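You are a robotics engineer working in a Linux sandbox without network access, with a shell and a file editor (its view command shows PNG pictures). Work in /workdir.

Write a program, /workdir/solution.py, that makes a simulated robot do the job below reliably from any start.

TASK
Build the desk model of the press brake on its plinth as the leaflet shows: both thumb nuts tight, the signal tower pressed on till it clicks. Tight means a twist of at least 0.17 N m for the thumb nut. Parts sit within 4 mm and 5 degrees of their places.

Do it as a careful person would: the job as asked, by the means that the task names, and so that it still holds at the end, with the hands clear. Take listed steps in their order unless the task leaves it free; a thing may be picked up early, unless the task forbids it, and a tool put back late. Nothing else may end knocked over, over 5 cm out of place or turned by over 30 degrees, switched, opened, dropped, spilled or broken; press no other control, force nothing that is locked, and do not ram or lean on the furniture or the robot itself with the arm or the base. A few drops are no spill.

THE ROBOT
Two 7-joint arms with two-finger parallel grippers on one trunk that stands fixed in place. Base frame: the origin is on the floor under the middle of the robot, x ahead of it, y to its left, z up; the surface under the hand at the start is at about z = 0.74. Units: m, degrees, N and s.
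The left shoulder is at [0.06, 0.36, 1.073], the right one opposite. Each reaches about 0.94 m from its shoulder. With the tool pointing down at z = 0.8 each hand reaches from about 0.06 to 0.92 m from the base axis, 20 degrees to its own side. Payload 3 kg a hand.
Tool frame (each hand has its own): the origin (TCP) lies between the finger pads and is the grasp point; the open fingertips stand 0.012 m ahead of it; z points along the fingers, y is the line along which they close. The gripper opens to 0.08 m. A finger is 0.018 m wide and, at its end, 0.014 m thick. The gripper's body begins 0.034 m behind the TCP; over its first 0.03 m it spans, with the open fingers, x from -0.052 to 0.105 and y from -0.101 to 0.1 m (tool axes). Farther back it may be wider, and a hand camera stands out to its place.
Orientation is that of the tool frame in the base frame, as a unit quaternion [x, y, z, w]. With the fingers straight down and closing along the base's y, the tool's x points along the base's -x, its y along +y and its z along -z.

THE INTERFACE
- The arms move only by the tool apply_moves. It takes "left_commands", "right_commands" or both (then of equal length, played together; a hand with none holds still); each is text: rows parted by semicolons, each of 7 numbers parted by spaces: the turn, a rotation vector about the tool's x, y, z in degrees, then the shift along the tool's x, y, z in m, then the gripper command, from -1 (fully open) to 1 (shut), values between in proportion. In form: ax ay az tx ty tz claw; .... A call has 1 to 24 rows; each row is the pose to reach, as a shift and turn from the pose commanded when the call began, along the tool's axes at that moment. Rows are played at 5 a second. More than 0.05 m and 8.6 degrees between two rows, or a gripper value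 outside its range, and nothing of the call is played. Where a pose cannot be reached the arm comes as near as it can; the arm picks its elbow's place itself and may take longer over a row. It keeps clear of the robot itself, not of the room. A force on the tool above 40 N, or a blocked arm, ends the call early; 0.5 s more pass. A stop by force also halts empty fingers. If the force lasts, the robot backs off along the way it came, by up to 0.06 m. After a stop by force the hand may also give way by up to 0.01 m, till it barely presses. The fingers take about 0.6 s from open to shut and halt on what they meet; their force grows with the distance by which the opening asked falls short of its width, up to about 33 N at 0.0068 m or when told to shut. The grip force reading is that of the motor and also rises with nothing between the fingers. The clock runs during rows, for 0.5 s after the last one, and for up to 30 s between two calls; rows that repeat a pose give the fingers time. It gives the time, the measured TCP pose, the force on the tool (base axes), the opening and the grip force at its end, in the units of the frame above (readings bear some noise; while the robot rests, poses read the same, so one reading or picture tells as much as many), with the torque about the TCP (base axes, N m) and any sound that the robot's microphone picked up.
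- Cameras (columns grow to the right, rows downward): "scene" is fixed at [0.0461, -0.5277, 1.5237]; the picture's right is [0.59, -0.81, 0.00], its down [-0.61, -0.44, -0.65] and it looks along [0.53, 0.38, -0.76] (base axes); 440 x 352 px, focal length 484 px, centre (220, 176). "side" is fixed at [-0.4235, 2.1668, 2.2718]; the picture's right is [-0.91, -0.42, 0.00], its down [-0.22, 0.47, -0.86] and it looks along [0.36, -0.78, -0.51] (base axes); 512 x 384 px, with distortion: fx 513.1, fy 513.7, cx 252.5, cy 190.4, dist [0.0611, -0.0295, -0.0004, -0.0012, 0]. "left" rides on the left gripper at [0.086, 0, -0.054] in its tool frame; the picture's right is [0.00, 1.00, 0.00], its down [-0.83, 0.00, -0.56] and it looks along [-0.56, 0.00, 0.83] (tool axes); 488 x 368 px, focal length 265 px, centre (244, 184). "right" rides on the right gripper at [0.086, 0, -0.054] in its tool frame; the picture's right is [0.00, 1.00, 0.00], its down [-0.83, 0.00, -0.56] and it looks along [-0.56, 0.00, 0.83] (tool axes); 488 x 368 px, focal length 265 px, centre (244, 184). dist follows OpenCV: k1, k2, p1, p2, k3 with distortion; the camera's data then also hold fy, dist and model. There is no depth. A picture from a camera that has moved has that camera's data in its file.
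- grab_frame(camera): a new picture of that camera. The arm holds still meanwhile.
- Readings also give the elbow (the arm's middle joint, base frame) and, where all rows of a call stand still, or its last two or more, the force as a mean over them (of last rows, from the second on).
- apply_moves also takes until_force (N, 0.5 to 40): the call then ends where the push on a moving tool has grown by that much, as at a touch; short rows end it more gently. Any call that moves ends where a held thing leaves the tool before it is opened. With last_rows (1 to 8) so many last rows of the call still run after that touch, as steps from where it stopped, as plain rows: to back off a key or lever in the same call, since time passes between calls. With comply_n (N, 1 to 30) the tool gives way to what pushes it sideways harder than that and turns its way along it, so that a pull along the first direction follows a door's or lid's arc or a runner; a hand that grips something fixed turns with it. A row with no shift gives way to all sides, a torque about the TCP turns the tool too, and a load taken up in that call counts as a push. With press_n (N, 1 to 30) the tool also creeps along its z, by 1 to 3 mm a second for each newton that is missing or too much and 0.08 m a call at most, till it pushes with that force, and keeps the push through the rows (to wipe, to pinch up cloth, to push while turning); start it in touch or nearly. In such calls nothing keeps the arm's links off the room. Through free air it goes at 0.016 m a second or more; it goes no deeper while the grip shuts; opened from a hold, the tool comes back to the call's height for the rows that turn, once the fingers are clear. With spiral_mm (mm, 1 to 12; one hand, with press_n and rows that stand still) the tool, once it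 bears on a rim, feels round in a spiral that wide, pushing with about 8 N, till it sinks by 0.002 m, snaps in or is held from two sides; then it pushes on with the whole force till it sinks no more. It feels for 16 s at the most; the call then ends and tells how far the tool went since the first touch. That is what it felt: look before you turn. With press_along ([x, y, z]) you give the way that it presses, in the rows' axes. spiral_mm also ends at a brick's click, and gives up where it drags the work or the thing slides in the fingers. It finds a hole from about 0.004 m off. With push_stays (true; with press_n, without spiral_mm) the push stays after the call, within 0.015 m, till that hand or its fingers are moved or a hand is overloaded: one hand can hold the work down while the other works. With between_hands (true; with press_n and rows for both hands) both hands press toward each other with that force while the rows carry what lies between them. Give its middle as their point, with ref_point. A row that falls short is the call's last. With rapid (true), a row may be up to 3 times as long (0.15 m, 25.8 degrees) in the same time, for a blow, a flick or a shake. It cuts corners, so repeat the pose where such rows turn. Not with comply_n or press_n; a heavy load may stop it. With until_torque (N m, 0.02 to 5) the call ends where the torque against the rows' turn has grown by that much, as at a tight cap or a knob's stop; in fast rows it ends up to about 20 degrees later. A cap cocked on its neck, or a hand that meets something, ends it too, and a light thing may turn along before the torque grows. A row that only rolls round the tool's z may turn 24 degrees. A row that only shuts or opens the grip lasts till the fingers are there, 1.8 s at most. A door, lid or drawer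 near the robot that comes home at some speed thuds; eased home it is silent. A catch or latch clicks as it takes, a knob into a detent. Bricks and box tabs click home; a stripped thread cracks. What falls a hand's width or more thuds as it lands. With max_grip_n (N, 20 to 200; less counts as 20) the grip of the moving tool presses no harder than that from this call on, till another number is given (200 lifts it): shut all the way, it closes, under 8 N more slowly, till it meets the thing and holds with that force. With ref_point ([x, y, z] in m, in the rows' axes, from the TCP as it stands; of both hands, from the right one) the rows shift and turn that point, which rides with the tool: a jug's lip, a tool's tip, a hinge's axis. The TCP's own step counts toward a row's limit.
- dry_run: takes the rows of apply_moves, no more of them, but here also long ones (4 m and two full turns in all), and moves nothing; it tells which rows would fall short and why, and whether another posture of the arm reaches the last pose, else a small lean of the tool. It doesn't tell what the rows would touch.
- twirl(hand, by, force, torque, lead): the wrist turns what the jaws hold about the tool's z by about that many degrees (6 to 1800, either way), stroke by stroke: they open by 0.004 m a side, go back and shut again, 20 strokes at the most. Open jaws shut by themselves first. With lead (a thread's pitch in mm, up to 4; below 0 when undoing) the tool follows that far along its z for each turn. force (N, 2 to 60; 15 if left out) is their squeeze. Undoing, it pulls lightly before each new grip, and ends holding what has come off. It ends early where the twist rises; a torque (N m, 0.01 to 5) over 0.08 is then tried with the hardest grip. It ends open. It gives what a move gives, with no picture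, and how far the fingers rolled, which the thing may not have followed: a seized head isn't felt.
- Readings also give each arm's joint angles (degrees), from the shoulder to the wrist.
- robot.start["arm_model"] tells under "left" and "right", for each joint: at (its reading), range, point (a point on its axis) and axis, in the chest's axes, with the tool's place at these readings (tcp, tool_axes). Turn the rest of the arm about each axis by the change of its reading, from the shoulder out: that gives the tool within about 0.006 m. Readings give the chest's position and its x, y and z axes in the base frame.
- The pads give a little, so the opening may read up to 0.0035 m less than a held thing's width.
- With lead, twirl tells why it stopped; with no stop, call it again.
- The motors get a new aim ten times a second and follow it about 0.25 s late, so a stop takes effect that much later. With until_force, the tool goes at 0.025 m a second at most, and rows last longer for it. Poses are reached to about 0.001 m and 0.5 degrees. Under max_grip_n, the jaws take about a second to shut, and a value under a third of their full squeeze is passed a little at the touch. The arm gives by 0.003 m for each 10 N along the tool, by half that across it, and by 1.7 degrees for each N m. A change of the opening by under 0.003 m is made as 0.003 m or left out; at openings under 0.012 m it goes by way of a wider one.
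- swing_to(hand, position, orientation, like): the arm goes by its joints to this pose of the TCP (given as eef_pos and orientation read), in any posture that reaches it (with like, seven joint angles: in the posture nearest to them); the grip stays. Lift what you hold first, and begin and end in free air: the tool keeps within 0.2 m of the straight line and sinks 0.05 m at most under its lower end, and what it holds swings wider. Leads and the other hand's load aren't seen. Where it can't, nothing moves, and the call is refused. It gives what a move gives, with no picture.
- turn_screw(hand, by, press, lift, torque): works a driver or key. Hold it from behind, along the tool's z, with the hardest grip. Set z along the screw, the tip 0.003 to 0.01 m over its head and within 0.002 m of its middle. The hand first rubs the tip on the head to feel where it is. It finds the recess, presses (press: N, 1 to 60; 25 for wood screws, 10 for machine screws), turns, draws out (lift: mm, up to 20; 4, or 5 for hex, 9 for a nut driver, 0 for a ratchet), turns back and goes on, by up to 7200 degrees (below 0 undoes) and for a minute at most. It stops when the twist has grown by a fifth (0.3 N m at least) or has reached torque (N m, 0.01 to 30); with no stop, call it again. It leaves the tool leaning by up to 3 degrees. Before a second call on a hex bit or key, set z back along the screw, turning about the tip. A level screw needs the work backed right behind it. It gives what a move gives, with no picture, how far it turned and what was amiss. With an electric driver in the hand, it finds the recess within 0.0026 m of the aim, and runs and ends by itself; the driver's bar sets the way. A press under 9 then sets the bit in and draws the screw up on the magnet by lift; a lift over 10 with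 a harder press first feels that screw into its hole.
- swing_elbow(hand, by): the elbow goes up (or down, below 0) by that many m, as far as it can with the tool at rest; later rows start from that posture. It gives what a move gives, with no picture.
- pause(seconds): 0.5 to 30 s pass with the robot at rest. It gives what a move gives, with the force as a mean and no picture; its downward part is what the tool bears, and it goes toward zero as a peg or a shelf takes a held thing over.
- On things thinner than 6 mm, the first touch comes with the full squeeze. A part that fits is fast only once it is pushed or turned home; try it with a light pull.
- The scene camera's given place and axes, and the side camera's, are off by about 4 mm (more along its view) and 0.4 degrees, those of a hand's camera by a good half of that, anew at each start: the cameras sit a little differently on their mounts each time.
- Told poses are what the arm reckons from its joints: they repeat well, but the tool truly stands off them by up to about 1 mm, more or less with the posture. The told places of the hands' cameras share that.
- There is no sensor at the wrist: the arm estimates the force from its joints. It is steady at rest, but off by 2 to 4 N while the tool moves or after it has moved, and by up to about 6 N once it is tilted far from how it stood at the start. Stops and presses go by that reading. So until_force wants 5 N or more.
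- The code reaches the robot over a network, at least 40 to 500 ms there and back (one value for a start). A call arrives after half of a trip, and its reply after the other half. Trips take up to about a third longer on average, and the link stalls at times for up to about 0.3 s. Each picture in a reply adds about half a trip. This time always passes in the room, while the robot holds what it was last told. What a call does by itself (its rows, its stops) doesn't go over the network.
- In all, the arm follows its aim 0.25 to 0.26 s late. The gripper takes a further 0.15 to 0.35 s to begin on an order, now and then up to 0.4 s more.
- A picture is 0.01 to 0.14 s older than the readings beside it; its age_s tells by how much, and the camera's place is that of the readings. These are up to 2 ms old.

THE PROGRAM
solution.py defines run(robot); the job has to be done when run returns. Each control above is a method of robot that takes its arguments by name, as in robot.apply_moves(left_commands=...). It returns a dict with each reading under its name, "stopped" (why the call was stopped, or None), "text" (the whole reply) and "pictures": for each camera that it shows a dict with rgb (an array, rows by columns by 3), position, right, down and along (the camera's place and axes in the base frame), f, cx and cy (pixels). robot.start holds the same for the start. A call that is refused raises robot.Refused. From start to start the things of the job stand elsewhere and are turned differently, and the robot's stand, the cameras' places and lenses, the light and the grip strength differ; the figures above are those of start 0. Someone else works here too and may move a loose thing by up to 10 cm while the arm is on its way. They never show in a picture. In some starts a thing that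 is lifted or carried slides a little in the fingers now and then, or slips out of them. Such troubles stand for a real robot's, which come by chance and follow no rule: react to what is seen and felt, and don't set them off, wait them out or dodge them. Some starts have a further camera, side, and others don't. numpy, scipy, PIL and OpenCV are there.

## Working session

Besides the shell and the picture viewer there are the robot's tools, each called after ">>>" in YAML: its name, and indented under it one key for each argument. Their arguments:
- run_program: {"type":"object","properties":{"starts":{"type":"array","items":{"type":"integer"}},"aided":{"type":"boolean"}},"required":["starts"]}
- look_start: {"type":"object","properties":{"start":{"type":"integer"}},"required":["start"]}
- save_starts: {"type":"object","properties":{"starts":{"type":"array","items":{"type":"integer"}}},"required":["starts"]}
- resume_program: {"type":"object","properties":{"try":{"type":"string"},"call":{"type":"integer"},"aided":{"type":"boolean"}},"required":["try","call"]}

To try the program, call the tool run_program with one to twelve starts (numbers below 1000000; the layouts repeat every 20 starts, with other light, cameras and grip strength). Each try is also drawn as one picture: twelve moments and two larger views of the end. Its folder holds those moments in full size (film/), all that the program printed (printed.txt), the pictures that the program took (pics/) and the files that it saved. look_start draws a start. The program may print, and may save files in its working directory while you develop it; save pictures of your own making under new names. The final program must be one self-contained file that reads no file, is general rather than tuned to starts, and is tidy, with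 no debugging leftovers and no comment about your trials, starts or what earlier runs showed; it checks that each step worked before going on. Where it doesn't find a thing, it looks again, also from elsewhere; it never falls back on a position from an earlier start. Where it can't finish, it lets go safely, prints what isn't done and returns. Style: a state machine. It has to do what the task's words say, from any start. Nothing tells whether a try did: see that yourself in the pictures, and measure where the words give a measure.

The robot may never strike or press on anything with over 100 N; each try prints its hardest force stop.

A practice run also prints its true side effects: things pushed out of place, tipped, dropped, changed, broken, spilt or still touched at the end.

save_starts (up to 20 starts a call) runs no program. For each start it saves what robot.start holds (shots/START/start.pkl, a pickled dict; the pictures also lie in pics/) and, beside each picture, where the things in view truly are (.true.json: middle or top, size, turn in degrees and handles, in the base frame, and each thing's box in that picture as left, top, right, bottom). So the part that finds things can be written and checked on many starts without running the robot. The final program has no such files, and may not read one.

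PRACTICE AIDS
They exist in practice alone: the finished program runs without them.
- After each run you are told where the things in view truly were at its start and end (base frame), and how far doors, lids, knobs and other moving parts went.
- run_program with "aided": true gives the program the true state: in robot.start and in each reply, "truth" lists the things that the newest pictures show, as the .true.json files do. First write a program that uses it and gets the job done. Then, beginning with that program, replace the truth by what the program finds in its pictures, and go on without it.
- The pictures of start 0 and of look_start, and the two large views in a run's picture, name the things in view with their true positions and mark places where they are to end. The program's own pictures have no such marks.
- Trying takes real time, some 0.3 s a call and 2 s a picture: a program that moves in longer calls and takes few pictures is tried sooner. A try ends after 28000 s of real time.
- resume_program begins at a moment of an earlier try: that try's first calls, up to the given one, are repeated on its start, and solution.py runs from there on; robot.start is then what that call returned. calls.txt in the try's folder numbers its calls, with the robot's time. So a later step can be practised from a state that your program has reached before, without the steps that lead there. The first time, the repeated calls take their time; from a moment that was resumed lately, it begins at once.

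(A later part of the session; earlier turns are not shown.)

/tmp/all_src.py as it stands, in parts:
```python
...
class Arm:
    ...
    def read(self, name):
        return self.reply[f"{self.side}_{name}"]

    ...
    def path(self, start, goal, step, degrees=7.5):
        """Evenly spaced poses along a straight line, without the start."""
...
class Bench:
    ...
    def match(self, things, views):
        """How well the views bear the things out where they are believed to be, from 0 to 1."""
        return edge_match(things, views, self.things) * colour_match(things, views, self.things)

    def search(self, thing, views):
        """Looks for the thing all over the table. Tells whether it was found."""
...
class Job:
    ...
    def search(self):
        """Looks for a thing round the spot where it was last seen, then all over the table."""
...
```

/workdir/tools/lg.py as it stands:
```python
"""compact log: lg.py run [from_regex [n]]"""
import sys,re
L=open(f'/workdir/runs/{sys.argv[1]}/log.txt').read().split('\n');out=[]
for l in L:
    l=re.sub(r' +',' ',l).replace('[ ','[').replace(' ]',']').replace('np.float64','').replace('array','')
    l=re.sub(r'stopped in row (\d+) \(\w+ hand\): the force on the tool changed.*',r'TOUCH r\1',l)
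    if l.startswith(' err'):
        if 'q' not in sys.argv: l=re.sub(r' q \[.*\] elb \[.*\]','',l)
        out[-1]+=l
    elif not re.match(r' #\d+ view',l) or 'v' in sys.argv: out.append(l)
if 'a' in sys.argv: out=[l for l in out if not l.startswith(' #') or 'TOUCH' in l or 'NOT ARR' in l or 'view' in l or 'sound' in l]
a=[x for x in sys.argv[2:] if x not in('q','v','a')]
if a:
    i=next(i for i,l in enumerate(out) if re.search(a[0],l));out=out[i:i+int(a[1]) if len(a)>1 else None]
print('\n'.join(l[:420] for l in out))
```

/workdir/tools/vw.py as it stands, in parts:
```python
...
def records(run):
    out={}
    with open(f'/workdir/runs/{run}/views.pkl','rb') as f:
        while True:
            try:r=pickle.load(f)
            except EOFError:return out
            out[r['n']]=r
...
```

>>> run_program:
  starts: [120,122,123,125,126,127,128,132,134,135,138,139]
  aided: true

```text
start 120: the program ran to its end; ended at 1320 s after 571 calls; force stops 0; side effects: none; picture: runs/017_start120/film.png
truly, at the start (base frame, m): model plinth middle [0.579, -0.025, 0.749], turned -84.0 degrees; model bed middle [0.63, 0.24, 0.772], turned -112.0 degrees; model die middle [0.756, -0.069, 0.748], turned 115.0 degrees; model back gauge middle [0.577, 0.261, 0.774], turned -112.0 degrees; side frame middle [0.627, -0.225, 0.815], turned -87.0 degrees; side frame middle [0.629, -0.275, 0.815], turned -87.0 degrees; tie bar middle [0.676, 0.221, 0.762], turned -112.0 degrees; model ram middle [0.722, 0.203, 0.775], turned -112.0 degrees; drive housing middle [0.441, -0.096, 0.76], turned -165.0 degrees; drive housing middle [0.463, 0.027, 0.76], turned -114.0 degrees; top cover middle [0.48, -0.341, 0.754], turned 159.0 degrees; fence post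 middle [0.611, -0.364, 0.796], turned -87.0 degrees; fence post middle [0.675, -0.361, 0.796], turned -87.0 degrees; fence panel middle [0.641, -0.321, 0.781], turned -87.0 degrees; thumb nut middle [0.475, -0.26, 0.747], turned -46.0 degrees; thumb nut middle [0.748, -0.377, 0.747], turned 77.0 degrees
truly, at the end (base frame, m): model plinth middle [0.579, -0.025, 0.749], turned -84.0 degrees; model bed middle [0.549, -0.044, 0.772], turned 96.0 degrees; model die middle [0.55, -0.044, 0.794], turned -84.0 degrees; model back gauge middle [0.585, -0.04, 0.774], turned -84.0 degrees; side frame middle [0.595, -0.102, 0.815], turned -85.0 degrees; side frame middle [0.582, 0.021, 0.815], turned -84.0 degrees; tie bar middle [0.625, -0.037, 0.859], turned 96.0 degrees; model ram middle [0.55, -0.044, 0.846], turned 96.0 degrees; drive housing middle [0.54, -0.004, 0.857], turned -84.0 degrees; drive housing middle [0.548, -0.085, 0.857], turned -84.0 degrees; top cover middle [0.591, -0.04, 0.892], turned 96.0 degrees; fence post middle [0.606, 0.068, 0.797], turned 21.0 degrees; fence post middle [0.53, 0.061, 0.797], turned 6.0 degrees; fence panel middle [0.567, 0.064, 0.806], turned -84.0 degrees; thumb nut middle [0.585, 0.022, 0.888], turned -52.0 degrees; thumb nut middle [0.598, -0.101, 0.888], turned 69.0 degrees
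The model is built.

start 122: the program ran to its end; ended at 1133 s after 538 calls; force stops 0; side effects: none; picture: runs/017_start122/film.png
truly, at the start (base frame, m): model plinth middle [0.63, -0.026, 0.749], turned 173.0 degrees; model bed middle [0.727, 0.289, 0.772], turned -96.0 degrees; model die middle [0.564, 0.247, 0.748], turned 16.0 degrees; model back gauge middle [0.671, 0.295, 0.774], turned -96.0 degrees; side frame middle [0.726, -0.173, 0.815], turned -90.0 degrees; side frame middle [0.726, -0.223, 0.815], turned -90.0 degrees; tie bar middle [0.777, 0.283, 0.762], turned -96.0 degrees; model ram middle [0.826, 0.278, 0.775], turned -96.0 degrees; drive housing middle [0.611, -0.19, 0.76], turned 116.0 degrees; drive housing middle [0.535, -0.191, 0.76], turned -97.0 degrees; top cover middle [0.558, -0.282, 0.754], turned 175.0 degrees; fence post middle [0.703, -0.312, 0.796], turned -90.0 degrees; fence post middle [0.767, -0.312, 0.796], turned -90.0 degrees; fence panel middle [0.735, -0.27, 0.781], turned -90.0 degrees; thumb nut middle [0.532, -0.141, 0.747], turned 108.0 degrees; thumb nut middle [0.889, -0.307, 0.747], turned -166.0 degrees
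truly, at the end (base frame, m): model plinth middle [0.63, -0.026, 0.749], turned 173.0 degrees; model bed middle [0.618, 0.008, 0.772], turned 173.0 degrees; model die middle [0.618, 0.008, 0.794], turned -7.0 degrees; model back gauge middle [0.614, -0.028, 0.774], turned 173.0 degrees; side frame middle [0.552, -0.024, 0.815], turned 173.0 degrees; side frame middle [0.675, -0.038, 0.815], turned 173.0 degrees; tie bar middle [0.609, -0.067, 0.859], turned 173.0 degrees; model ram middle [0.618, 0.007, 0.846], turned 173.0 degrees; drive housing middle [0.659, 0.008, 0.857], turned 173.0 degrees; drive housing middle [0.578, 0.018, 0.857], turned 173.0 degrees; top cover middle [0.613, -0.034, 0.892], turned 173.0 degrees; fence post middle [0.715, -0.072, 0.797], turned -82.0 degrees; fence post middle [0.724, 0.003, 0.797], turned 84.0 degrees; fence panel middle [0.72, -0.035, 0.806], turned -7.0 degrees; thumb nut middle [0.552, -0.027, 0.888], turned 1.0 degrees; thumb nut middle [0.674, -0.041, 0.888], turned 147.0 degrees
The model is built.

start 123: the program ran to its end; ended at 393 s after 186 calls; force stops 0; side effects: none; picture: runs/017_start123/film.png
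truly, at the start (base frame, m): model plinth middle [0.804, -0.03, 0.749], turned 11.0 degrees; model bed middle [0.743, 0.218, 0.772], turned -91.0 degrees; model die middle [0.605, 0.28, 0.748], turned 48.0 degrees; model back gauge middle [0.686, 0.219, 0.774], turned -91.0 degrees; side frame middle [0.798, -0.225, 0.815], turned -105.0 degrees; side frame middle [0.785, -0.273, 0.815], turned -105.0 degrees; tie bar middle [0.793, 0.217, 0.762], turned -91.0 degrees; model ram middle [0.842, 0.216, 0.775], turned -91.0 degrees; drive housing middle [0.742, -0.149, 0.76], turned -12.0 degrees; drive housing middle [0.61, -0.094, 0.76], turned -1.0 degrees; top cover middle [0.607, -0.332, 0.754], turned 81.0 degrees; fence post middle [0.74, -0.353, 0.796], turned -105.0 degrees; fence post middle [0.802, -0.369, 0.796], turned -105.0 degrees; fence panel middle [0.782, -0.32, 0.781], turned -105.0 degrees; thumb nut middle [0.811, 0.087, 0.747], turned 110.0 degrees; thumb nut middle [0.571, -0.138, 0.747], turned -115.0 degrees
truly, at the end (base frame, m): model plinth middle [0.762, -0.03, 0.749], turned 12.0 degrees; model bed middle [0.743, 0.218, 0.772], turned -91.0 degrees; model die middle [0.605, 0.28, 0.748], turned 48.0 degrees; model back gauge middle [0.738, 0.008, 0.766], turned 70.0 degrees; side frame middle [0.798, -0.225, 0.815], turned -105.0 degrees; side frame middle [0.785, -0.273, 0.815], turned -105.0 degrees; tie bar middle [0.793, 0.217, 0.762], turned -91.0 degrees; model ram middle [0.842, 0.216, 0.775], turned -91.0 degrees; drive housing middle [0.742, -0.149, 0.76], turned -12.0 degrees; drive housing middle [0.54, 0.14, 0.76], turned 0.0 degrees; top cover middle [0.607, -0.332, 0.754], turned 81.0 degrees; fence post middle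 [0.74, -0.353, 0.796], turned -105.0 degrees; fence post middle [0.802, -0.369, 0.796], turned -105.0 degrees; fence panel middle [0.782, -0.32, 0.781], turned -105.0 degrees; thumb nut middle [0.811, 0.087, 0.747], turned 110.0 degrees; thumb nut middle [0.571, -0.138, 0.747], turned -115.0 degrees
Not done: bed, die, side frame, side frame, ram, tie bar, drive housing, drive housing, top cover, thumb nut, thumb nut, fence post, fence post, signal tower, fence panel

start 125: the program ran to its end; ended at 1187 s after 578 calls; force stops 1, the hardest at 40 N; side effects: none; picture: runs/017_start125/film.png
truly, at the start (base frame, m): model plinth middle [0.664, 0.049, 0.749], turned -159.0 degrees; model bed middle [0.675, 0.345, 0.772], turned -121.0 degrees; model die middle [0.474, 0.167, 0.748], turned -100.0 degrees; model back gauge middle [0.627, 0.375, 0.774], turned -121.0 degrees; side frame middle [0.744, -0.14, 0.815], turned -96.0 degrees; side frame middle [0.738, -0.189, 0.815], turned -96.0 degrees; tie bar middle [0.718, 0.319, 0.762], turned -121.0 degrees; model ram middle [0.76, 0.293, 0.775], turned -121.0 degrees; drive housing middle [0.53, 0.235, 0.76], turned -137.0 degrees; drive housing middle [0.49, 0.082, 0.76], turned -134.0 degrees; top cover middle [0.578, -0.143, 0.754], turned -86.0 degrees; fence post middle [0.706, -0.275, 0.796], turned -96.0 degrees; fence post middle [0.769, -0.282, 0.796], turned -96.0 degrees; fence panel middle [0.742, -0.237, 0.781], turned -96.0 degrees; thumb nut middle [0.455, -0.12, 0.747], turned 67.0 degrees; thumb nut middle [0.466, -0.216, 0.747], turned -25.0 degrees
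truly, at the end (base frame, m): model plinth middle [0.632, 0.04, 0.749], turned -159.0 degrees; model bed middle [0.606, 0.065, 0.772], turned -159.0 degrees; model die middle [0.606, 0.065, 0.794], turned -159.0 degrees; model back gauge middle [0.619, 0.031, 0.774], turned -159.0 degrees; side frame middle [0.677, 0.05, 0.815], turned -159.0 degrees; side frame middle [0.562, 0.006, 0.815], turned -160.0 degrees; tie bar middle [0.632, -0.007, 0.859], turned -159.0 degrees; model ram middle [0.606, 0.064, 0.846], turned -159.0 degrees; drive housing middle [0.642, 0.084, 0.857], turned -159.0 degrees; drive housing middle [0.566, 0.055, 0.857], turned -159.0 degrees; top cover middle [0.62, 0.025, 0.892], turned -159.0 degrees; fence post middle [0.729, 0.038, 0.797], turned -115.0 degrees; fence post middle [0.703, 0.109, 0.797], turned 110.0 degrees; fence panel middle [0.742, -0.236, 0.781], turned -96.0 degrees; thumb nut middle [0.678, 0.047, 0.888], turned 11.0 degrees; thumb nut middle [0.563, 0.003, 0.888], turned -38.0 degrees
Not done: fence panel

start 126: the program ran to its end; ended at 1245 s after 539 calls; force stops 0; side effects: none; picture: runs/017_start126/film.png
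truly, at the start (base frame, m): model plinth middle [0.662, -0.014, 0.749], turned 91.0 degrees; model bed middle [0.644, 0.238, 0.772], turned -72.0 degrees; model die middle [0.508, -0.19, 0.748], turned -148.0 degrees; model back gauge middle [0.59, 0.22, 0.774], turned -72.0 degrees; side frame middle [0.676, -0.223, 0.815], turned -90.0 degrees; side frame middle [0.676, -0.273, 0.815], turned -90.0 degrees; tie bar middle [0.691, 0.253, 0.762], turned -72.0 degrees; model ram middle [0.738, 0.269, 0.775], turned -72.0 degrees; drive housing middle [0.779, 0.087, 0.76], turned 88.0 degrees; drive housing middle [0.809, 0.015, 0.76], turned -83.0 degrees; top cover middle [0.49, -0.349, 0.754], turned -108.0 degrees; fence post middle [0.653, -0.362, 0.796], turned -90.0 degrees; fence post middle [0.717, -0.362, 0.796], turned -90.0 degrees; fence panel middle [0.685, -0.32, 0.781], turned -90.0 degrees; thumb nut middle [0.772, -0.095, 0.747], turned -6.0 degrees; thumb nut middle [0.788, -0.411, 0.747], turned -166.0 degrees
truly, at the end (base frame, m): model plinth middle [0.662, -0.014, 0.749], turned 91.0 degrees; model bed middle [0.694, 0.002, 0.772], turned -89.0 degrees; model die middle [0.694, 0.003, 0.794], turned 91.0 degrees; model back gauge middle [0.658, 0.001, 0.774], turned 91.0 degrees; side frame middle [0.656, -0.061, 0.815], turned 91.0 degrees; side frame middle [0.654, 0.064, 0.815], turned 90.0 degrees; tie bar middle [0.618, 0.001, 0.859], turned -89.0 degrees; model ram middle [0.693, 0.002, 0.846], turned -89.0 degrees; drive housing middle [0.698, 0.043, 0.857], turned 91.0 degrees; drive housing middle [0.7, -0.039, 0.857], turned 91.0 degrees; top cover middle [0.651, 0.001, 0.892], turned -89.0 degrees; fence post middle [0.628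, -0.105, 0.797], turned -165.0 degrees; fence post middle [0.703, -0.104, 0.797], turned 1.0 degrees; fence panel middle [0.665, -0.105, 0.806], turned -88.0 degrees; thumb nut middle [0.651, 0.064, 0.888], turned -157.0 degrees; thumb nut middle [0.653, -0.061, 0.888], turned 167.0 degrees
The model is built.

start 127: the program ran to its end; ended at 1470 s after 653 calls; force stops 0; side effects: none; picture: runs/017_start127/film.png
truly, at the start (base frame, m): model plinth middle [0.661, 0.113, 0.749], turned 170.0 degrees; model bed middle [0.654, 0.314, 0.772], turned -101.0 degrees; model die middle [0.488, -0.024, 0.748], turned -106.0 degrees; model back gauge middle [0.598, 0.325, 0.774], turned -101.0 degrees; side frame middle [0.695, -0.115, 0.815], turned -99.0 degrees; side frame middle [0.687, -0.164, 0.815], turned -99.0 degrees; tie bar middle [0.703, 0.304, 0.762], turned -101.0 degrees; model ram middle [0.751, 0.294, 0.775], turned -101.0 degrees; drive housing middle [0.6, -0.001, 0.76], turned -51.0 degrees; drive housing middle [0.445, 0.227, 0.76], turned -91.0 degrees; top cover middle [0.494, -0.176, 0.754], turned -142.0 degrees; fence post middle [0.651, -0.248, 0.796], turned -99.0 degrees; fence post middle [0.714, -0.258, 0.796], turned -99.0 degrees; fence panel middle [0.689, -0.211, 0.781], turned -99.0 degrees; thumb nut middle [0.426, -0.079, 0.747], turned -129.0 degrees; thumb nut middle [0.509, 0.209, 0.747], turned -18.0 degrees
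truly, at the end (base frame, m): model plinth middle [0.606, 0.081, 0.749], turned 171.0 degrees; model bed middle [0.596, 0.115, 0.772], turned 171.0 degrees; model die middle [0.595, 0.115, 0.794], turned 171.0 degrees; model back gauge middle [0.584, 0.08, 0.781], turned 171.0 degrees; side frame middle [0.651, 0.066, 0.815], turned 171.0 degrees; side frame middle [0.528, 0.086, 0.815], turned 170.0 degrees; tie bar middle [0.584, 0.04, 0.859], turned 171.0 degrees; model ram middle [0.596, 0.114, 0.846], turned 171.0 degrees; drive housing middle [0.556, 0.127, 0.857], turned 171.0 degrees; drive housing middle [0.637, 0.114, 0.857], turned 171.0 degrees; top cover middle [0.589, 0.073, 0.892], turned -8.0 degrees; fence post middle [0.69, 0.031, 0.797], turned -99.0 degrees; fence post middle [0.701, 0.106, 0.797], turned 66.0 degrees; fence panel middle [0.689, -0.211, 0.781], turned -99.0 degrees; thumb nut middle [0.65, 0.064, 0.888], turned 144.0 degrees; thumb nut middle [0.528, 0.083, 0.888], turned 31.0 degrees
Not done: fence panel

start 128: the program ran to its end; ended at 356 s after 204 calls; force stops 0; side effects: none; picture: runs/017_start128/film.png
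truly, at the start (base frame, m): model plinth middle [0.708, 0.023, 0.749], turned -88.0 degrees; model bed middle [0.722, 0.263, 0.772], turned -103.0 degrees; model die middle [0.531, 0.209, 0.748], turned -118.0 degrees; model back gauge middle [0.667, 0.276, 0.774], turned -103.0 degrees; side frame middle [0.775, -0.196, 0.815], turned -103.0 degrees; side frame middle [0.764, -0.245, 0.815], turned -103.0 degrees; tie bar middle [0.771, 0.252, 0.762], turned -103.0 degrees; model ram middle [0.819, 0.241, 0.775], turned -103.0 degrees; drive housing middle [0.823, -0.033, 0.76], turned -179.0 degrees; drive housing middle [0.505, -0.112, 0.76], turned 116.0 degrees; top cover middle [0.632, -0.368, 0.754], turned 101.0 degrees; fence post middle [0.722, -0.325, 0.796], turned -103.0 degrees; fence post middle [0.784, -0.34, 0.796], turned -103.0 degrees; fence panel middle [0.762, -0.292, 0.781], turned -103.0 degrees; thumb nut middle [0.587, -0.165, 0.747], turned -45.0 degrees; thumb nut middle [0.594, 0.187, 0.747], turned 80.0 degrees
truly, at the end (base frame, m): model plinth middle [0.682, -0.001, 0.749], turned -88.0 degrees; model bed middle [0.723, 0.262, 0.772], turned -103.0 degrees; model die middle [0.531, 0.209, 0.748], turned -118.0 degrees; model back gauge middle [0.685, -0.017, 0.774], turned -88.0 degrees; side frame middle [0.775, -0.196, 0.815], turned -103.0 degrees; side frame middle [0.764, -0.245, 0.815], turned -103.0 degrees; tie bar middle [0.772, 0.252, 0.762], turned -103.0 degrees; model ram middle [0.82, 0.241, 0.775], turned -103.0 degrees; drive housing middle [0.823, -0.033, 0.76], turned -179.0 degrees; drive housing middle [0.505, -0.112, 0.76], turned 116.0 degrees; top cover middle [0.632, -0.368, 0.754], turned 101.0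 degrees; fence post middle [0.722, -0.325, 0.796], turned -103.0 degrees; fence post middle [0.784, -0.34, 0.796], turned -103.0 degrees; fence panel middle [0.762, -0.292, 0.781], turned -103.0 degrees; thumb nut middle [0.587, -0.165, 0.747], turned -45.0 degrees; thumb nut middle [0.594, 0.187, 0.747], turned 80.0 degrees
Not done: bed, die, side frame, side frame, ram, tie bar, drive housing, drive housing, top cover, thumb nut, thumb nut, fence post, fence post, signal tower, fence panel

start 132: the program ran to its end; ended at 1285 s after 540 calls; force stops 0; side effects: none; picture: runs/017_start132/film.png
truly, at the start (base frame, m): model plinth middle [0.707, -0.079, 0.749], turned 175.0 degrees; model bed middle [0.645, 0.173, 0.772], turned -64.0 degrees; model die middle [0.495, 0.165, 0.748], turned 74.0 degrees; model back gauge middle [0.594, 0.148, 0.774], turned -64.0 degrees; side frame middle [0.706, -0.252, 0.815], turned -85.0 degrees; side frame middle [0.71, -0.302, 0.815], turned -85.0 degrees; tie bar middle [0.69, 0.195, 0.762], turned -64.0 degrees; model ram middle [0.734, 0.216, 0.775], turned -64.0 degrees; drive housing middle [0.432, -0.061, 0.76], turned -114.0 degrees; drive housing middle [0.561, -0.266, 0.76], turned -149.0 degrees; top cover middle [0.521, -0.403, 0.754], turned -39.0 degrees; fence post middle [0.695, -0.392, 0.796], turned -85.0 degrees; fence post middle [0.759, -0.387, 0.796], turned -85.0 degrees; fence panel middle [0.723, -0.348, 0.781], turned -85.0 degrees; thumb nut middle [0.432, -0.172, 0.747], turned 31.0 degrees; thumb nut middle [0.51, -0.008, 0.747], turned 28.0 degrees
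truly, at the end (base frame, m): model plinth middle [0.691, -0.08, 0.749], turned 175.0 degrees; model bed middle [0.678, -0.047, 0.772], turned -5.0 degrees; model die middle [0.678, -0.047, 0.794], turned -5.0 degrees; model back gauge middle [0.674, -0.082, 0.774], turned 176.0 degrees; side frame middle [0.736, -0.091, 0.815], turned 175.0 degrees; side frame middle [0.612, -0.08, 0.815], turned 175.0 degrees; tie bar middle [0.671, -0.122, 0.859], turned -5.0 degrees; model ram middle [0.678, -0.047, 0.846], turned -5.0 degrees; drive housing middle [0.637, -0.038, 0.857], turned 175.0 degrees; drive housing middle [0.719, -0.045, 0.857], turned 175.0 degrees; top cover middle [0.674, -0.089, 0.892], turned -5.0 degrees; fence post middle [0.777, -0.123, 0.797], turned -89.0 degrees; fence post middle [0.784, -0.048, 0.797], turned 85.0 degrees; fence panel middle [0.781, -0.086, 0.806], turned -5.0 degrees; thumb nut middle [0.736, -0.094, 0.888], turned 145.0 degrees; thumb nut middle [0.612, -0.083, 0.888], turned 7.0 degrees
The model is built.

start 134: the program ran to its end; ended at 1403 s after 611 calls; force stops 0; side effects: none; picture: runs/017_start134/film.png
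truly, at the start (base frame, m): model plinth middle [0.747, 0.01, 0.749], turned -90.0 degrees; model bed middle [0.622, 0.283, 0.772], turned -116.0 degrees; model die middle [0.617, -0.014, 0.748], turned -89.0 degrees; model back gauge middle [0.571, 0.308, 0.774], turned -116.0 degrees; side frame middle [0.789, -0.195, 0.815], turned -90.0 degrees; side frame middle [0.789, -0.245, 0.815], turned -90.0 degrees; tie bar middle [0.667, 0.261, 0.762], turned -116.0 degrees; model ram middle [0.711, 0.24, 0.775], turned -116.0 degrees; drive housing middle [0.861, -0.08, 0.76], turned 153.0 degrees; drive housing middle [0.566, -0.023, 0.76], turned 160.0 degrees; top cover middle [0.579, -0.327, 0.754], turned -97.0 degrees; fence post middle [0.767, -0.333, 0.796], turned -90.0 degrees; fence post middle [0.831, -0.333, 0.796], turned -90.0 degrees; fence panel middle [0.799, -0.291, 0.781], turned -90.0 degrees; thumb nut middle [0.681, -0.212, 0.747], turned 119.0 degrees; thumb nut middle [0.581, -0.153, 0.747], turned -3.0 degrees
truly, at the end (base frame, m): model plinth middle [0.691, -0.024, 0.749], turned -91.0 degrees; model bed middle [0.659, -0.039, 0.772], turned 89.0 degrees; model die middle [0.659, -0.039, 0.794], turned -91.0 degrees; model back gauge middle [0.694, -0.04, 0.774], turned -91.0 degrees; side frame middle [0.697, -0.102, 0.815], turned -91.0 degrees; side frame middle [0.699, 0.022, 0.815], turned -91.0 degrees; tie bar middle [0.735, -0.041, 0.859], turned 89.0 degrees; model ram middle [0.66, -0.04, 0.846], turned 89.0 degrees; drive housing middle [0.654, 0.001, 0.857], turned -91.0 degrees; drive housing middle [0.653, -0.081, 0.857], turned -91.0 degrees; top cover middle [0.701, -0.04, 0.892], turned -91.0 degrees; fence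 post middle [0.729, 0.065, 0.797], turned -46.0 degrees; fence post middle [0.653, 0.067, 0.797], turned -136.0 degrees; fence panel middle [0.691, 0.066, 0.806], turned -91.0 degrees; thumb nut middle [0.702, 0.021, 0.888], turned 28.0 degrees; thumb nut middle [0.7, -0.102, 0.888], turned -12.0 degrees
The model is built.

start 135: the program ran to its end; ended at 291 s after 136 calls; force stops 0; side effects: none; picture: runs/017_start135/film.png
truly, at the start (base frame, m): model plinth middle [0.617, -0.003, 0.749], turned -55.0 degrees; model bed middle [0.703, 0.29, 0.772], turned -90.0 degrees; model die middle [0.784, 0.075, 0.748], turned -80.0 degrees; model back gauge middle [0.646, 0.291, 0.774], turned -90.0 degrees; side frame middle [0.681, -0.219, 0.815], turned -94.0 degrees; side frame middle [0.677, -0.269, 0.815], turned -94.0 degrees; tie bar middle [0.753, 0.29, 0.762], turned -90.0 degrees; model ram middle [0.802, 0.29, 0.775], turned -90.0 degrees; drive housing middle [0.565, 0.238, 0.76], turned 135.0 degrees; drive housing middle [0.423, -0.103, 0.76], turned 110.0 degrees; top cover middle [0.5, -0.222, 0.754], turned 145.0 degrees; fence post middle [0.648, -0.356, 0.796], turned -94.0 degrees; fence post middle [0.712, -0.36, 0.796], turned -94.0 degrees; fence panel middle [0.683, -0.316, 0.781], turned -94.0 degrees; thumb nut middle [0.476, -0.11, 0.747], turned 85.0 degrees; thumb nut middle [0.808, -0.092, 0.747], turned -37.0 degrees
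truly, at the end (base frame, m): model plinth middle [0.617, -0.003, 0.749], turned -55.0 degrees; model bed middle [0.6, -0.034, 0.772], turned 125.0 degrees; model die middle [0.784, 0.075, 0.748], turned -80.0 degrees; model back gauge middle [0.629, -0.014, 0.774], turned -56.0 degrees; side frame middle [0.681, -0.219, 0.815], turned -94.0 degrees; side frame middle [0.677, -0.269, 0.815], turned -94.0 degrees; tie bar middle [0.753, 0.29, 0.762], turned -90.0 degrees; model ram middle [0.802, 0.29, 0.775], turned -90.0 degrees; drive housing middle [0.565, 0.238, 0.76], turned 135.0 degrees; drive housing middle [0.423, -0.103, 0.76], turned 110.0 degrees; top cover middle [0.5, -0.222, 0.754], turned 145.0 degrees; fence post middle [0.648, -0.356, 0.796], turned -94.0 degrees; fence post middle [0.712, -0.36, 0.796], turned -94.0 degrees; fence panel middle [0.683, -0.316, 0.781], turned -94.0 degrees; thumb nut middle [0.476, -0.11, 0.747], turned 85.0 degrees; thumb nut middle [0.43, 0.0, 0.747], turned 148.0 degrees
Not done: die, side frame, side frame, ram, tie bar, drive housing, drive housing, top cover, thumb nut, thumb nut, fence post, fence post, signal tower, fence panel

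start 138: the program ran to its end; ended at 838 s after 427 calls; force stops 0; side effects: none; picture: runs/017_start138/film.png
truly, at the start (base frame, m): model plinth middle [0.597, -0.04, 0.749], turned -90.0 degrees; model bed middle [0.588, 0.197, 0.772], turned -98.0 degrees; model die middle [0.703, -0.1, 0.748], turned 62.0 degrees; model back gauge middle [0.532, 0.205, 0.774], turned -98.0 degrees; side frame middle [0.665, -0.22, 0.815], turned -78.0 degrees; side frame middle [0.675, -0.269, 0.815], turned -78.0 degrees; tie bar middle [0.638, 0.19, 0.762], turned -98.0 degrees; model ram middle [0.687, 0.183, 0.775], turned -98.0 degrees; drive housing middle [0.448, 0.136, 0.76], turned 111.0 degrees; drive housing middle [0.489, -0.02, 0.76], turned -172.0 degrees; top cover middle [0.454, -0.302, 0.754], turned -112.0 degrees; fence post middle [0.671, -0.36, 0.796], turned -78.0 degrees; fence post middle [0.733, -0.347, 0.796], turned -78.0 degrees; fence panel middle [0.694, -0.312, 0.781], turned -78.0 degrees; thumb nut middle [0.485, -0.111, 0.747], turned -67.0 degrees; thumb nut middle [0.406, 0.049, 0.747], turned 81.0 degrees
truly, at the end (base frame, m): model plinth middle [0.597, -0.04, 0.749], turned -90.0 degrees; model bed middle [0.565, -0.056, 0.772], turned -90.0 degrees; model die middle [0.565, -0.056, 0.794], turned 90.0 degrees; model back gauge middle [0.601, -0.055, 0.774], turned -90.0 degrees; side frame middle [0.604, -0.118, 0.815], turned -90.0 degrees; side frame middle [0.604, 0.006, 0.815], turned -90.0 degrees; tie bar middle [0.641, -0.056, 0.859], turned 90.0 degrees; model ram middle [0.566, -0.056, 0.846], turned 90.0 degrees; drive housing middle [0.56, -0.015, 0.857], turned -90.0 degrees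; drive housing middle [0.433, -0.079, 0.75], turned -39.0 degrees; top cover middle [0.454, -0.302, 0.754], turned -112.0 degrees; fence post middle [0.671, -0.36, 0.796], turned -78.0 degrees; fence post middle [0.733, -0.346, 0.796], turned -78.0 degrees; fence panel middle [0.693, -0.312, 0.781], turned -78.0 degrees; thumb nut middle [0.384, -0.06, 0.747], turned -77.0 degrees; thumb nut middle [0.406, 0.049, 0.747], turned 81.0 degrees
Not done: drive housing, top cover, thumb nut, thumb nut, fence post, fence post, signal tower, fence panel

start 139: the program ran to its end; ended at 1102 s after 521 calls; force stops 0; side effects: none; picture: runs/017_start139/film.png
truly, at the start (base frame, m): model plinth middle [0.658, -0.05, 0.749], turned -7.0 degrees; model bed middle [0.603, 0.194, 0.772], turned -91.0 degrees; model die middle [0.399, 0.23, 0.748], turned 113.0 degrees; model back gauge middle [0.546, 0.195, 0.774], turned -91.0 degrees; side frame middle [0.698, -0.292, 0.815], turned -100.0 degrees; side frame middle [0.69, -0.341, 0.815], turned -100.0 degrees; tie bar middle [0.653, 0.193, 0.762], turned -91.0 degrees; model ram middle [0.703, 0.192, 0.775], turned -91.0 degrees; drive housing middle [0.616, -0.191, 0.76], turned -12.0 degrees; drive housing middle [0.389, 0.057, 0.76], turned -113.0 degrees; top cover middle [0.499, -0.387, 0.754], turned -174.0 degrees; fence post middle [0.652, -0.424, 0.796], turned -100.0 degrees; fence post middle [0.715, -0.435, 0.796], turned -100.0 degrees; fence panel middle [0.69, -0.388, 0.781], turned -100.0 degrees; thumb nut middle [0.441, -0.088, 0.747], turned -75.0 degrees; thumb nut middle [0.563, -0.259, 0.747], turned 129.0 degrees
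truly, at the end (base frame, m): model plinth middle [0.658, -0.05, 0.749], turned -7.0 degrees; model bed middle [0.67, -0.084, 0.772], turned -7.0 degrees; model die middle [0.671, -0.084, 0.794], turned 173.0 degrees; model back gauge middle [0.674, -0.048, 0.774], turned -7.0 degrees; side frame middle [0.736, -0.052, 0.815], turned -7.0 degrees; side frame middle [0.613, -0.038, 0.815], turned -6.0 degrees; tie bar middle [0.679, -0.009, 0.859], turned -7.0 degrees; model ram middle [0.67, -0.083, 0.846], turned -7.0 degrees; drive housing middle [0.629, -0.084, 0.857], turned -7.0 degrees; drive housing middle [0.71, -0.094, 0.857], turned -7.0 degrees; top cover middle [0.675, -0.042, 0.892], turned 173.0 degrees; fence post middle [0.573, -0.004, 0.797], turned -97.0 degrees; fence post middle [0.564, -0.079, 0.797], turned -112.0 degrees; fence panel middle [0.568, -0.041, 0.806], turned -6.0 degrees; thumb nut middle [0.613, -0.035, 0.888], turned -24.0 degrees; thumb nut middle [0.736, -0.049, 0.888], turned -131.0 degrees
Not done: fence panel
```

```bash
cd /workdir; cat > tools/st.py <<'E'
"""one line of states per run"""
import sys,glob,re
for d in sorted(glob.glob(f'/workdir/runs/{sys.argv[1]}*')):
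    L=open(d+'/log.txt').read().split('\n');out=[]
    for l in L:
        m=re.match(r'([A-Z_]+) (.*)@',l)
        if m:
            if m[1]=='APPROACH':
                a=re.match(r'(\w+) (.*) (left|right) cost (\S+) pitch (\S+)',m[2]);out.append('| '+('' if a[1]=='FIT' else a[1]+'-')+a[2].split()[-1]+':'+a[3][0]+('/'+a[5] if a[5]!='0' else ''))
            else: out.append(m[1])
        elif 'REFUSED' in l: out.append('!refused')
        elif 'leant' in l: out.append('!leant')
        elif 'left the tool' in l or 'no longer' in l: out.append('!slip')
        elif 'heard' in l: out.append('!'+re.search(r'heard: (\w+)',l)[1])
        elif 'force limit' in l or 'blocked' in l: out.append('!force')
    s=' '.join(out)+' '
    for p in('GRASP CARRY AIM INSERT RELEASE INSPECT CHOOSE','GRASP CARRY AIM INSERT START_THREAD TIGHTEN RELEASE INSPECT CHOOSE','GRASP CARRY AIM INSERT PRESS !snap INSPECT CHOOSE','GRASP CARRY AIM SET_DOWN CHOOSE','GRASP CARRY AIM SET_DOWN SEARCH CHOOSE'):
        s=re.sub(r'(\| \S+) '+p,r'\1',s)
    print(d.split('/')[-1],s.replace(' | ',', '))
E
python tools/st.py 017
```

```text
017_start120 SURVEY CHOOSE, gauge:l, bed:l, SET_ASIDE-housing:l, die:r, frame:r, frame:r, ram:l, bar:l, housing:r, housing:l, cover:r, nut:r, nut:r SEARCH CHOOSE, nut:r, post:r/8, post:r/8, tower:l, panel:r/8 FINISH 
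017_start122 SURVEY CHOOSE, gauge:l, bed:l, SET_ASIDE-nut:r/16, die:l, frame:r, frame:r, ram:l, bar:l CHOOSE, bar:l, housing:r, housing:r, cover:r, nut:l, nut:r, post:r/8, post:r, tower:l GRASP CARRY AIM INSERT AIM INSERT PRESS !snap INSPECT CHOOSE, panel:r FINISH 
017_start123 SURVEY CHOOSE, gauge:l/27, SET_ASIDE-housing:r, TOW-gauge:r/16 GRASP TOW SEARCH CHOOSE, TOW-gauge:r/8 GRASP SEARCH FINISH 
017_start125 SURVEY CHOOSE, gauge:l, TOW-gauge:l GRASP TOW SEARCH CHOOSE, bed:l, SET_ASIDE-housing:l, die:r SEARCH CHOOSE, die:r CHOOSE, die:r, frame:r, frame:r, ram:l !leant GRASP CARRY !leant !leant AIM INSERT RELEASE INSPECT CHOOSE, bar:l, housing:l, housing:r, housing:l !leant GRASP CARRY AIM INSERT AIM INSERT RELEASE INSPECT CHOOSE, cover:r, nut:l !leant CHOOSE, nut:l !leant !leant GRASP CARRY AIM INSERT START_THREAD TIGHTEN RELEASE INSPECT CHOOSE, nut:r, post:r, post:r/8, tower:l GRASP CARRY AIM INSERT AIM INSERT PRESS !snap INSPECT CHOOSE FINISH 
017_start126 SURVEY CHOOSE, gauge:l/40, bed:l, SET_ASIDE-housing:l, SET_ASIDE-housing:l/16, die:l, frame:r, frame:r, ram:l, bar:l, housing:l, housing:l/40, cover:r, nut:r, nut:r, post:r/8, post:r, tower:l GRASP CARRY AIM INSERT AIM INSERT PRESS !snap INSPECT CHOOSE, panel:r/16 FINISH 
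017_start127 SURVEY CHOOSE, gauge:l, SET_ASIDE-housing:r, TOW-gauge:l GRASP TOW SEARCH CHOOSE, TOW-gauge:r GRASP TOW SEARCH CHOOSE, SET_ASIDE-die:r, TOW-gauge:l !leant GRASP TOW SEARCH CHOOSE, bed:l, SET_ASIDE-housing:l, die:r, frame:r, frame:r, ram:l, bar:l, housing:l, housing:r/16, housing:r, housing:l !leant GRASP CARRY AIM INSERT RELEASE INSPECT CHOOSE, cover:r GRASP CARRY !slip SEARCH CHOOSE, cover:r, nut:l, nut:l, post:r/8, post:r/8, tower:r/16 GRASP CARRY AIM INSERT AIM INSERT PRESS !snap INSPECT CHOOSE FINISH 
017_start128 SURVEY CHOOSE, gauge:l, TOW-gauge:l GRASP TOW SEARCH CHOOSE, bed:l GRASP CARRY !slip SEARCH CHOOSE, bed:l SEARCH FINISH 
017_start132 SURVEY CHOOSE, gauge:r, TOW-gauge:r GRASP TOW SEARCH CHOOSE, bed:l, die:r, frame:r, frame:r, ram:l, bar:l, housing:r, housing:r, housing:l, cover:r, nut:r, nut:l, post:r/8 GRASP !slip SEARCH CHOOSE, post:r/8, post:r, tower:r, panel:r FINISH 
017_start134 SURVEY CHOOSE, gauge:l, SET_ASIDE-die:r, TOW-gauge:r GRASP TOW SEARCH CHOOSE, bed:l GRASP !slip SEARCH CHOOSE, bed:l, SET_ASIDE-housing:r/40, SET_ASIDE-tower:l/40, die:r, frame:r, frame:r, ram:l, bar:l, housing:l, housing:r/8, cover:r, nut:l GRASP CARRY !slip SEARCH CHOOSE, nut:r, nut:r, post:r, post:r/8, tower:r GRASP CARRY AIM INSERT AIM INSERT PRESS !snap INSPECT CHOOSE, panel:r/8 GRASP CARRY AIM INSERT AIM INSERT AIM INSERT RELEASE INSPECT CHOOSE FINISH 
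017_start135 SURVEY CHOOSE, gauge:l, bed:l, SET_ASIDE-nut:r/8 SEARCH CHOOSE, SET_ASIDE-nut:l/27 GRASP CARRY AIM SET_DOWN !leant CHOOSE FINISH !leant 
017_start138 SURVEY CHOOSE, gauge:l, bed:l, SET_ASIDE-housing:l, SET_ASIDE-nut:r, die:r/16, frame:r, frame:r, ram:l GRASP CARRY !slip SEARCH CHOOSE, ram:l SEARCH CHOOSE, ram:l CHOOSE, ram:l, bar:l, housing:r, housing:r/8 GRASP CARRY !slip SEARCH CHOOSE, housing:r GRASP SEARCH CHOOSE, housing:r GRASP CARRY !thud SEARCH CHOOSE, housing:r CHOOSE, housing:r GRASP SEARCH CHOOSE, housing:r SEARCH CHOOSE, housing:r SEARCH CHOOSE FINISH 
017_start139 SURVEY CHOOSE, gauge:l, bed:l, SET_ASIDE-housing:r, die:l, frame:r, frame:r, ram:l, bar:l CHOOSE, bar:l, housing:l, housing:r, cover:r, nut:r, nut:r, post:r/16, post:r, tower:l/8, panel:r/8 GRASP CARRY AIM INSERT RELEASE INSPECT SEARCH CHOOSE FINISH 
```

```bash
cd /workdir && for s in 125 127 135; do echo == $s; python tools/lg.py 017_start$s q | grep -B1 -A0 "leant\|force on\|limit" | cut -c1-330; done
```

```text
== 125
APPROACH FIT ram left cost 0.2 pitch 0 grip [0. 0. 38.] @213 t=419 cpu=39
 #214 425s r [457.8 -335.5 1109.7] F [-1.1 -0.1 0.5] Mz 0.1 o 9.6 g 0 the right forearm leant on something, up to 54 N stopped in row 16 (right hand): the arm was blocked (forearm on something outside); the commanded pose is now the measured one err [17.93 54.23 -0.84] q [24 -30 -18 141 -10 68 22] elb [-0.01 -0.42 1.39] NOT ARRI
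--
CARRY ram @221 t=438 cpu=40
 #222 439s r [447.2 -367.3 1109.7] F [0.7 1.5 0.4] Mz 0.13 o 9.6 g 0 the right forearm leant on something, up to 32 N stopped in row 4 (right hand): the arm was blocked; the commanded pose is now the measured one err [7.33 22.43 -0.84] q [23 -33 -22 142 -12 69 13] elb [-0.03 -0.43 1.38] NOT ARRIVED
 #223 440s r {'by': 0.1} [447.5 -367.2 1110.] F [-1.1 0.9 0.3] Mz 0.02 o 9.6 g 0 right hand out of reach, approached as far as the arm can: row 1 the right forearm leant on something, up to 14 N
--
APPROACH FIT drive housing left cost 1.0 pitch 0 grip [0. 0. 35.] @301 t=603 cpu=54
 #302 609s r [454.7 -330.9 1109.4] F [0. 0.5 0.7] Mz -0.09 o 26.6 g 0 the right forearm leant on something, up to 47 N stopped in row 17 (right hand): the arm was blocked (forearm on something outside); the commanded pose is now the measured one err [14.83 58.83 -1.14] q [24 -30 -18 141 -9 68 10] elb [-0.01 -0.42 1.39] NOT ARRIV
--
APPROACH FIT thumb nut left cost 3.2 pitch 0 grip [0. 0. 15.] @353 t=708 cpu=63
 #354 714s r [472.3 -312.3 1109.7] F [0.2 0.6 0.] Mz -0.08 o 39.8 g 0 the right forearm leant on something, up to 42 N stopped in row 17 (right hand): the arm was blocked; the commanded pose is now the measured one err [32.43 77.43 -0.84] q [30 -27 -21 138 -10 67 12] elb [0.01 -0.42 1.39] NOT ARRIVED
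--
 #356 716s r [472.4 -312. 1109.8] F [-0.1 0.8 0.4] Mz 0.0 o 39.8 g 0 err [0.1 0.3 0.1] q [30 -27 -21 138 -10 67 12] elb [0.01 -0.42 1.39] 
 #357 720s l [453.3 -108.3 1110.1] F [-0.6 1.7 -0.2] Mz -0.31 o 40.0 g 0 stopped in row 16 (left hand): the force on the tool passed its limit at 40 N (the readings are from after the stop) (hand on the other arm); the commanded pose is now the measured one err [-2.83 11.75 309.4] q [22 11 30 100 -6 70 54] elb [0.17 0.27 1.37] N
--
APPROACH FIT thumb nut left cost 3.2 pitch 0 grip [0. 0. 15.] @357 t=720 cpu=64
 #358 722s r [459.8 -342.8 1110.3] F [1.8 0.6 -0.1] Mz -0.05 o 39.8 g 0 the right forearm leant on something, up to 23 N stopped in row 4 (right hand): the arm was blocked; the commanded pose is now the measured one err [19.93 46.93 -0.24] q [28 -30 -22 140 -12 68 10] elb [-0.01 -0.43 1.38] NOT ARRIVED
 #359 723s r {'by': 0.1} [459.7 -343.2 1110.6] F [0.8 0.6 0.3] Mz -0.03 o 39.8 g 0 right hand out of reach, approached as far as the arm can: row 1 the right forearm leant on something, up to 14 N
== 127
APPROACH TOW back gauge left cost 0.1 pitch 0 grip [0. 0. 36.] @160 t=353 cpu=32
 #161 358s r [445.1 -383.3 1109.4] F [-1.3 0.1 0.7] Mz -0.09 o 19.9 g 0 the right forearm leant on something, up to 26 N stopped in row 14 (right hand): the arm was blocked (forearm on something outside); the commanded pose is now the measured one err [4.84 6.48 -1.18] q [18 -32 -19 143 -11 68 6] elb [-0.03 -0.42 1.38] NOT ARRIV
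--
APPROACH FIT drive housing left cost 1.0 pitch 0 grip [0. 0. 35.] @391 t=861 cpu=66
 #392 867s r [472.5 -239.1 1107.8] F [-1.1 -0.3 0.9] Mz -0.07 o 26.5 g 0 the right forearm leant on something, up to 48 N stopped in row 17 (right hand): the arm was blocked (forearm on something outside); the commanded pose is now the measured one err [32.24 150.68 -2.78] q [46 -25 -26 136 -12 67 29] elb [0.04 -0.43 1.39] NOT A
== 135
 #127 274s l [429.5 0.2 800.4] F [0.8 0.7 -0.1] Mz -0.16 o 29.9 g 0 err [-0.18 -0.12 -0.72] q [43 31 -3 117 22 56 23] elb [0.24 0.2 1.3] 
 #128 277s r [271.2 -72.6 1108.6] F [0.2 -0.3 -0.1] Mz -0.2 o 80.1 g 0 the right forearm leant on something, up to 35 N hardest press of base, trunk or arm so far: 31 N stopped in row 8 (right hand): the arm was blocked (forearm on something outside); the commanded pose is now the measured one err [-168.7 317.51 -2.27] q [55 -48
--
 #133 287s l [439.6 389.4 1108.5] F [-1.3 0.4 -0.1] Mz 0.06 o 29.9 g 0 hardest press of base, trunk or arm so far: 31 N err [-0.3 -0.59 -0.63] q [13 -33 -16 144 -9 68 3] elb [-0.04 0.41 1.38] 
 #134 289s r [281.2 -90.1 1109.5] F [0.7 -0.3 0.1] Mz 0.13 o 80.1 g 0 the right forearm leant on something, up to 39 N hardest press of base, trunk or arm so far: 38 N stopped in row 3 (right hand): the arm was blocked (forearm on something outside); the commanded pose is now the measured one err [-158.7 300.01 -1.37] q [50 -51 
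```

```bash
cd /workdir && python tools/lg.py 017_start132 "APPROACH FIT drive" 130 a | grep -v "align plinth\|align ram" | cut -c1-170 | head -42
```

```text
APPROACH FIT drive housing right cost 1.0 pitch 0 grip [0. 0. 35.] @224 t=512 cpu=43
 align drive housing 1 [-0.51 -0.74 0. 0. 0. -0.86] e 0.80 c 0.89 truth-est [-0.16 0.08 -0.05] yaw -1 tilt 0
GRASP drive housing @229 t=526 cpu=43
CARRY drive housing @232 t=533 cpu=43
AIM drive housing @234 t=543 cpu=43
 align drive housing 1 [-0.15 -0.81 0.54 -0.09 -0.21 -0.11] e 0.74 c 0.89 truth-est [1.2 0.68 -0.09] yaw 0 tilt 0
 align drive housing 1 [0.41 -0.75 1.06 -0.05 -0.26 -0.13] e 0.76 c 0.89 truth-est [0.65 0.63 -0.62] yaw 0 tilt 0
 align drive housing 1 [0.09 -0.01 0.09 -0.01 0.05 -0.03] e 0.76 c 0.89 truth-est [0.54 0.64 -0.71] yaw 0 tilt 0
INSERT drive housing @236 t=543 cpu=45
RELEASE drive housing @239 t=554 cpu=45
INSPECT drive housing @241 t=557 cpu=45
 align drive housing 1 [-0.34 0.66 -0.09 0.73 -0.27 -0.06] e 0.79 c 0.81 truth-est [0. 0.61 -1.17] yaw 0 tilt 2
 align drive housing 1 [-0.51 1.95 -0.6 2.62 -0.56 -1.31] e 0.82 c 0.83 truth-est [0.29 -0.01 -0.63] yaw 1 tilt 2
CHOOSE @246 t=565 cpu=46
APPROACH FIT drive housing right cost 1.1 pitch 0 grip [0. 0. 35.] @246 t=565 cpu=46
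 align drive housing 1 [-1.22 -0.6 0. 0. 0. 0.68] e 0.82 c 0.87 truth-est [1.16 -0. -0.05] yaw -1 tilt 0
GRASP drive housing @250 t=573 cpu=46
CARRY drive housing @253 t=581 cpu=46
AIM drive housing @255 t=590 cpu=47
 align drive housing 1 [0.44 -0.78 0.47 -0.08 -0.18 -0.15] e 0.76 c 0.93 truth-est [0.86 0.62 -0.12] yaw 0 tilt 0
 align drive housing 1 [0.92 -0.68 1.01 -0.02 -0.01 -0.17] e 0.78 c 0.89 truth-est [0.32 0.55 -0.66] yaw 0 tilt 0
 align drive housing 1 [0.01 -0. -0.01 0.01 -0.03 -0.04] e 0.78 c 0.89 truth-est [0.32 0.55 -0.65] yaw 0 tilt 0
INSERT drive housing @257 t=590 cpu=48
RELEASE drive housing @260 t=600 cpu=48
INSPECT drive housing @262 t=604 cpu=48
 align drive housing 1 [-0.33 0.52 0.01 0.6 -0.23 -0.03] e 0.74 c 0.82 truth-est [0.32 0.05 -1.19] yaw 0 tilt 3
 align drive housing 1 [0.09 2.75 -0.78 4.03 -0.31 -1.18] e 0.82 c 0.86 truth-est [-0.04 -0.97 -0.27] yaw 1 tilt 3
CHOOSE @267 t=611 cpu=50
APPROACH FIT drive housing left cost 1.0 pitch 0 grip [0. 0. 35.] @267 t=611 cpu=50
 align drive housing 1 [-0.11 0.22 0. 0. -0. 0.68] e 0.83 c 0.94 truth-est [0.05 -1.19 -0.27] yaw 1 tilt 3
GRASP drive housing @270 t=623 cpu=50
CARRY drive housing @273 t=630 cpu=50
AIM drive housing @275 t=638 cpu=50
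 align drive housing 1 [-0.35 0.01 0.61 -0.26 0.03 -0.06] e 0.78 c 0.94 truth-est [-0.31 -0.77 -0.49] yaw 0 tilt 1
 align drive housing 1 [-1.18 -0.23 -0.43 -0.2 -0.69 -0.] e 0.77 c 0.95 truth-est [0.78 -0.51 0.54] yaw 0 tilt 1
 align drive housing 1 [-0.43 -0.07 -0.4 -0.11 -0.09 -0.01] e 0.77 c 0.96 truth-est [1.24 -0.48 0.94] yaw 0 tilt 1
INSERT drive housing @277 t=638 cpu=52
RELEASE drive housing @280 t=648 cpu=52
INSPECT drive housing @282 t=652 cpu=52
 align drive housing 1 [-0.21 -0.06 0.17 0.41 -0.03 0.05] e 0.74 c 0.85 truth-est [-0.02 0.43 -1.6] yaw 0 tilt 4
 align drive housing 1 [1.89 2.78 -0.58 4.77 -3.31 -0.2] e 0.78 c 0.90 truth-est [-0.99 -0.92 -0.61] yaw 0 tilt 4
CHOOSE @285 t=657 cpu=53
```

```bash
cd /workdir && cat > /tmp/t.py <<'E'
import sys;sys.path[:0]=['/workdir/tools']
from vw import *
for d in sorted(glob.glob('runs/017*')+glob.glob('runs/013*')):
    R=records(d[5:]);seq=[]
    for n,r in R.items():
        if r['state']=='inspect':
            s=' '.join('%s%d'%(u['name'].split()[-1][0],u['tilt']) for u in r['truth'] if u['centre'][2]>.84 and u['name'].split()[-1] in('ram','housing','bar'))
            if s and (not seq or seq[-1]!=s):seq.append(s)
    print(d[5:],' | '.join(seq),'||',[(u['name'].split()[-1],u['tilt']) for u in r['truth'] if u['tilt']>1 and u['centre'][2]<.84])
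print(r['truth'][8])
E
python /tmp/t.py
```

```text
013_start24 r0 | b0 r0 | b0 r1 h3 | b0 r1 h2 h3 | b0 r2 h4 h4 || [('gauge', 3)]
013_start30 r0 | b0 r0 | b0 r1 h3 | b0 r2 h4 h3 | b0 r2 h4 h4 || []
013_start36 r0 | b0 r0 | b0 r2 h3 | b0 r2 h4 h4 || [('bed', 3), ('die', 3), ('gauge', 3)]
013_start41  || []
017_start120 r0 | b0 r0 | b0 r2 h3 | b0 r2 h4 h3 | b0 r2 h4 h4 || []
017_start122 r0 | b0 r0 | b0 r1 h2 | b0 r1 h3 h2 | b0 r1 h3 h3 | b0 r2 h4 h4 || []
017_start123  || [('gauge', 90)]
017_start125 r0 | b0 r0 | b0 r2 h4 | b0 r2 h4 h3 | b0 r2 h4 h4 || []
017_start126 r0 | b0 r0 | b0 r1 h2 | b0 r1 h1 h2 | b0 r2 h4 h4 || []
017_start127 r0 | b0 r0 | b0 r2 h3 | b0 r2 h4 h4 | b0 r2 h3 h4 | b0 r2 h4 h4 || [('gauge', 15)]
017_start128  || [('gauge', 2), ('ram', 2)]
017_start132 r0 | b0 r0 | b0 r2 h2 | b0 r2 h3 h3 | b0 r2 h4 h4 || []
017_start134 r0 | b0 r0 | b0 r2 h2 | b0 r2 h4 h3 | b0 r2 h4 h4 || [('gauge', 3)]
017_start135  || []
017_start138 r0 | b0 r0 | b0 r2 h2 || [('housing', 90)]
017_start139 r0 | b0 r0 | b0 r1 h2 | b0 r2 h4 h3 | b0 r2 h4 h4 || []
{'name': 'drive housing', 'centre': [0.629, -0.084, 0.857], 'size': [0.03, 0.021, 0.041], 'yaw': -7.0, 'tilt': 4, 'foot_top_z': [0.836, 0.878]}
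```

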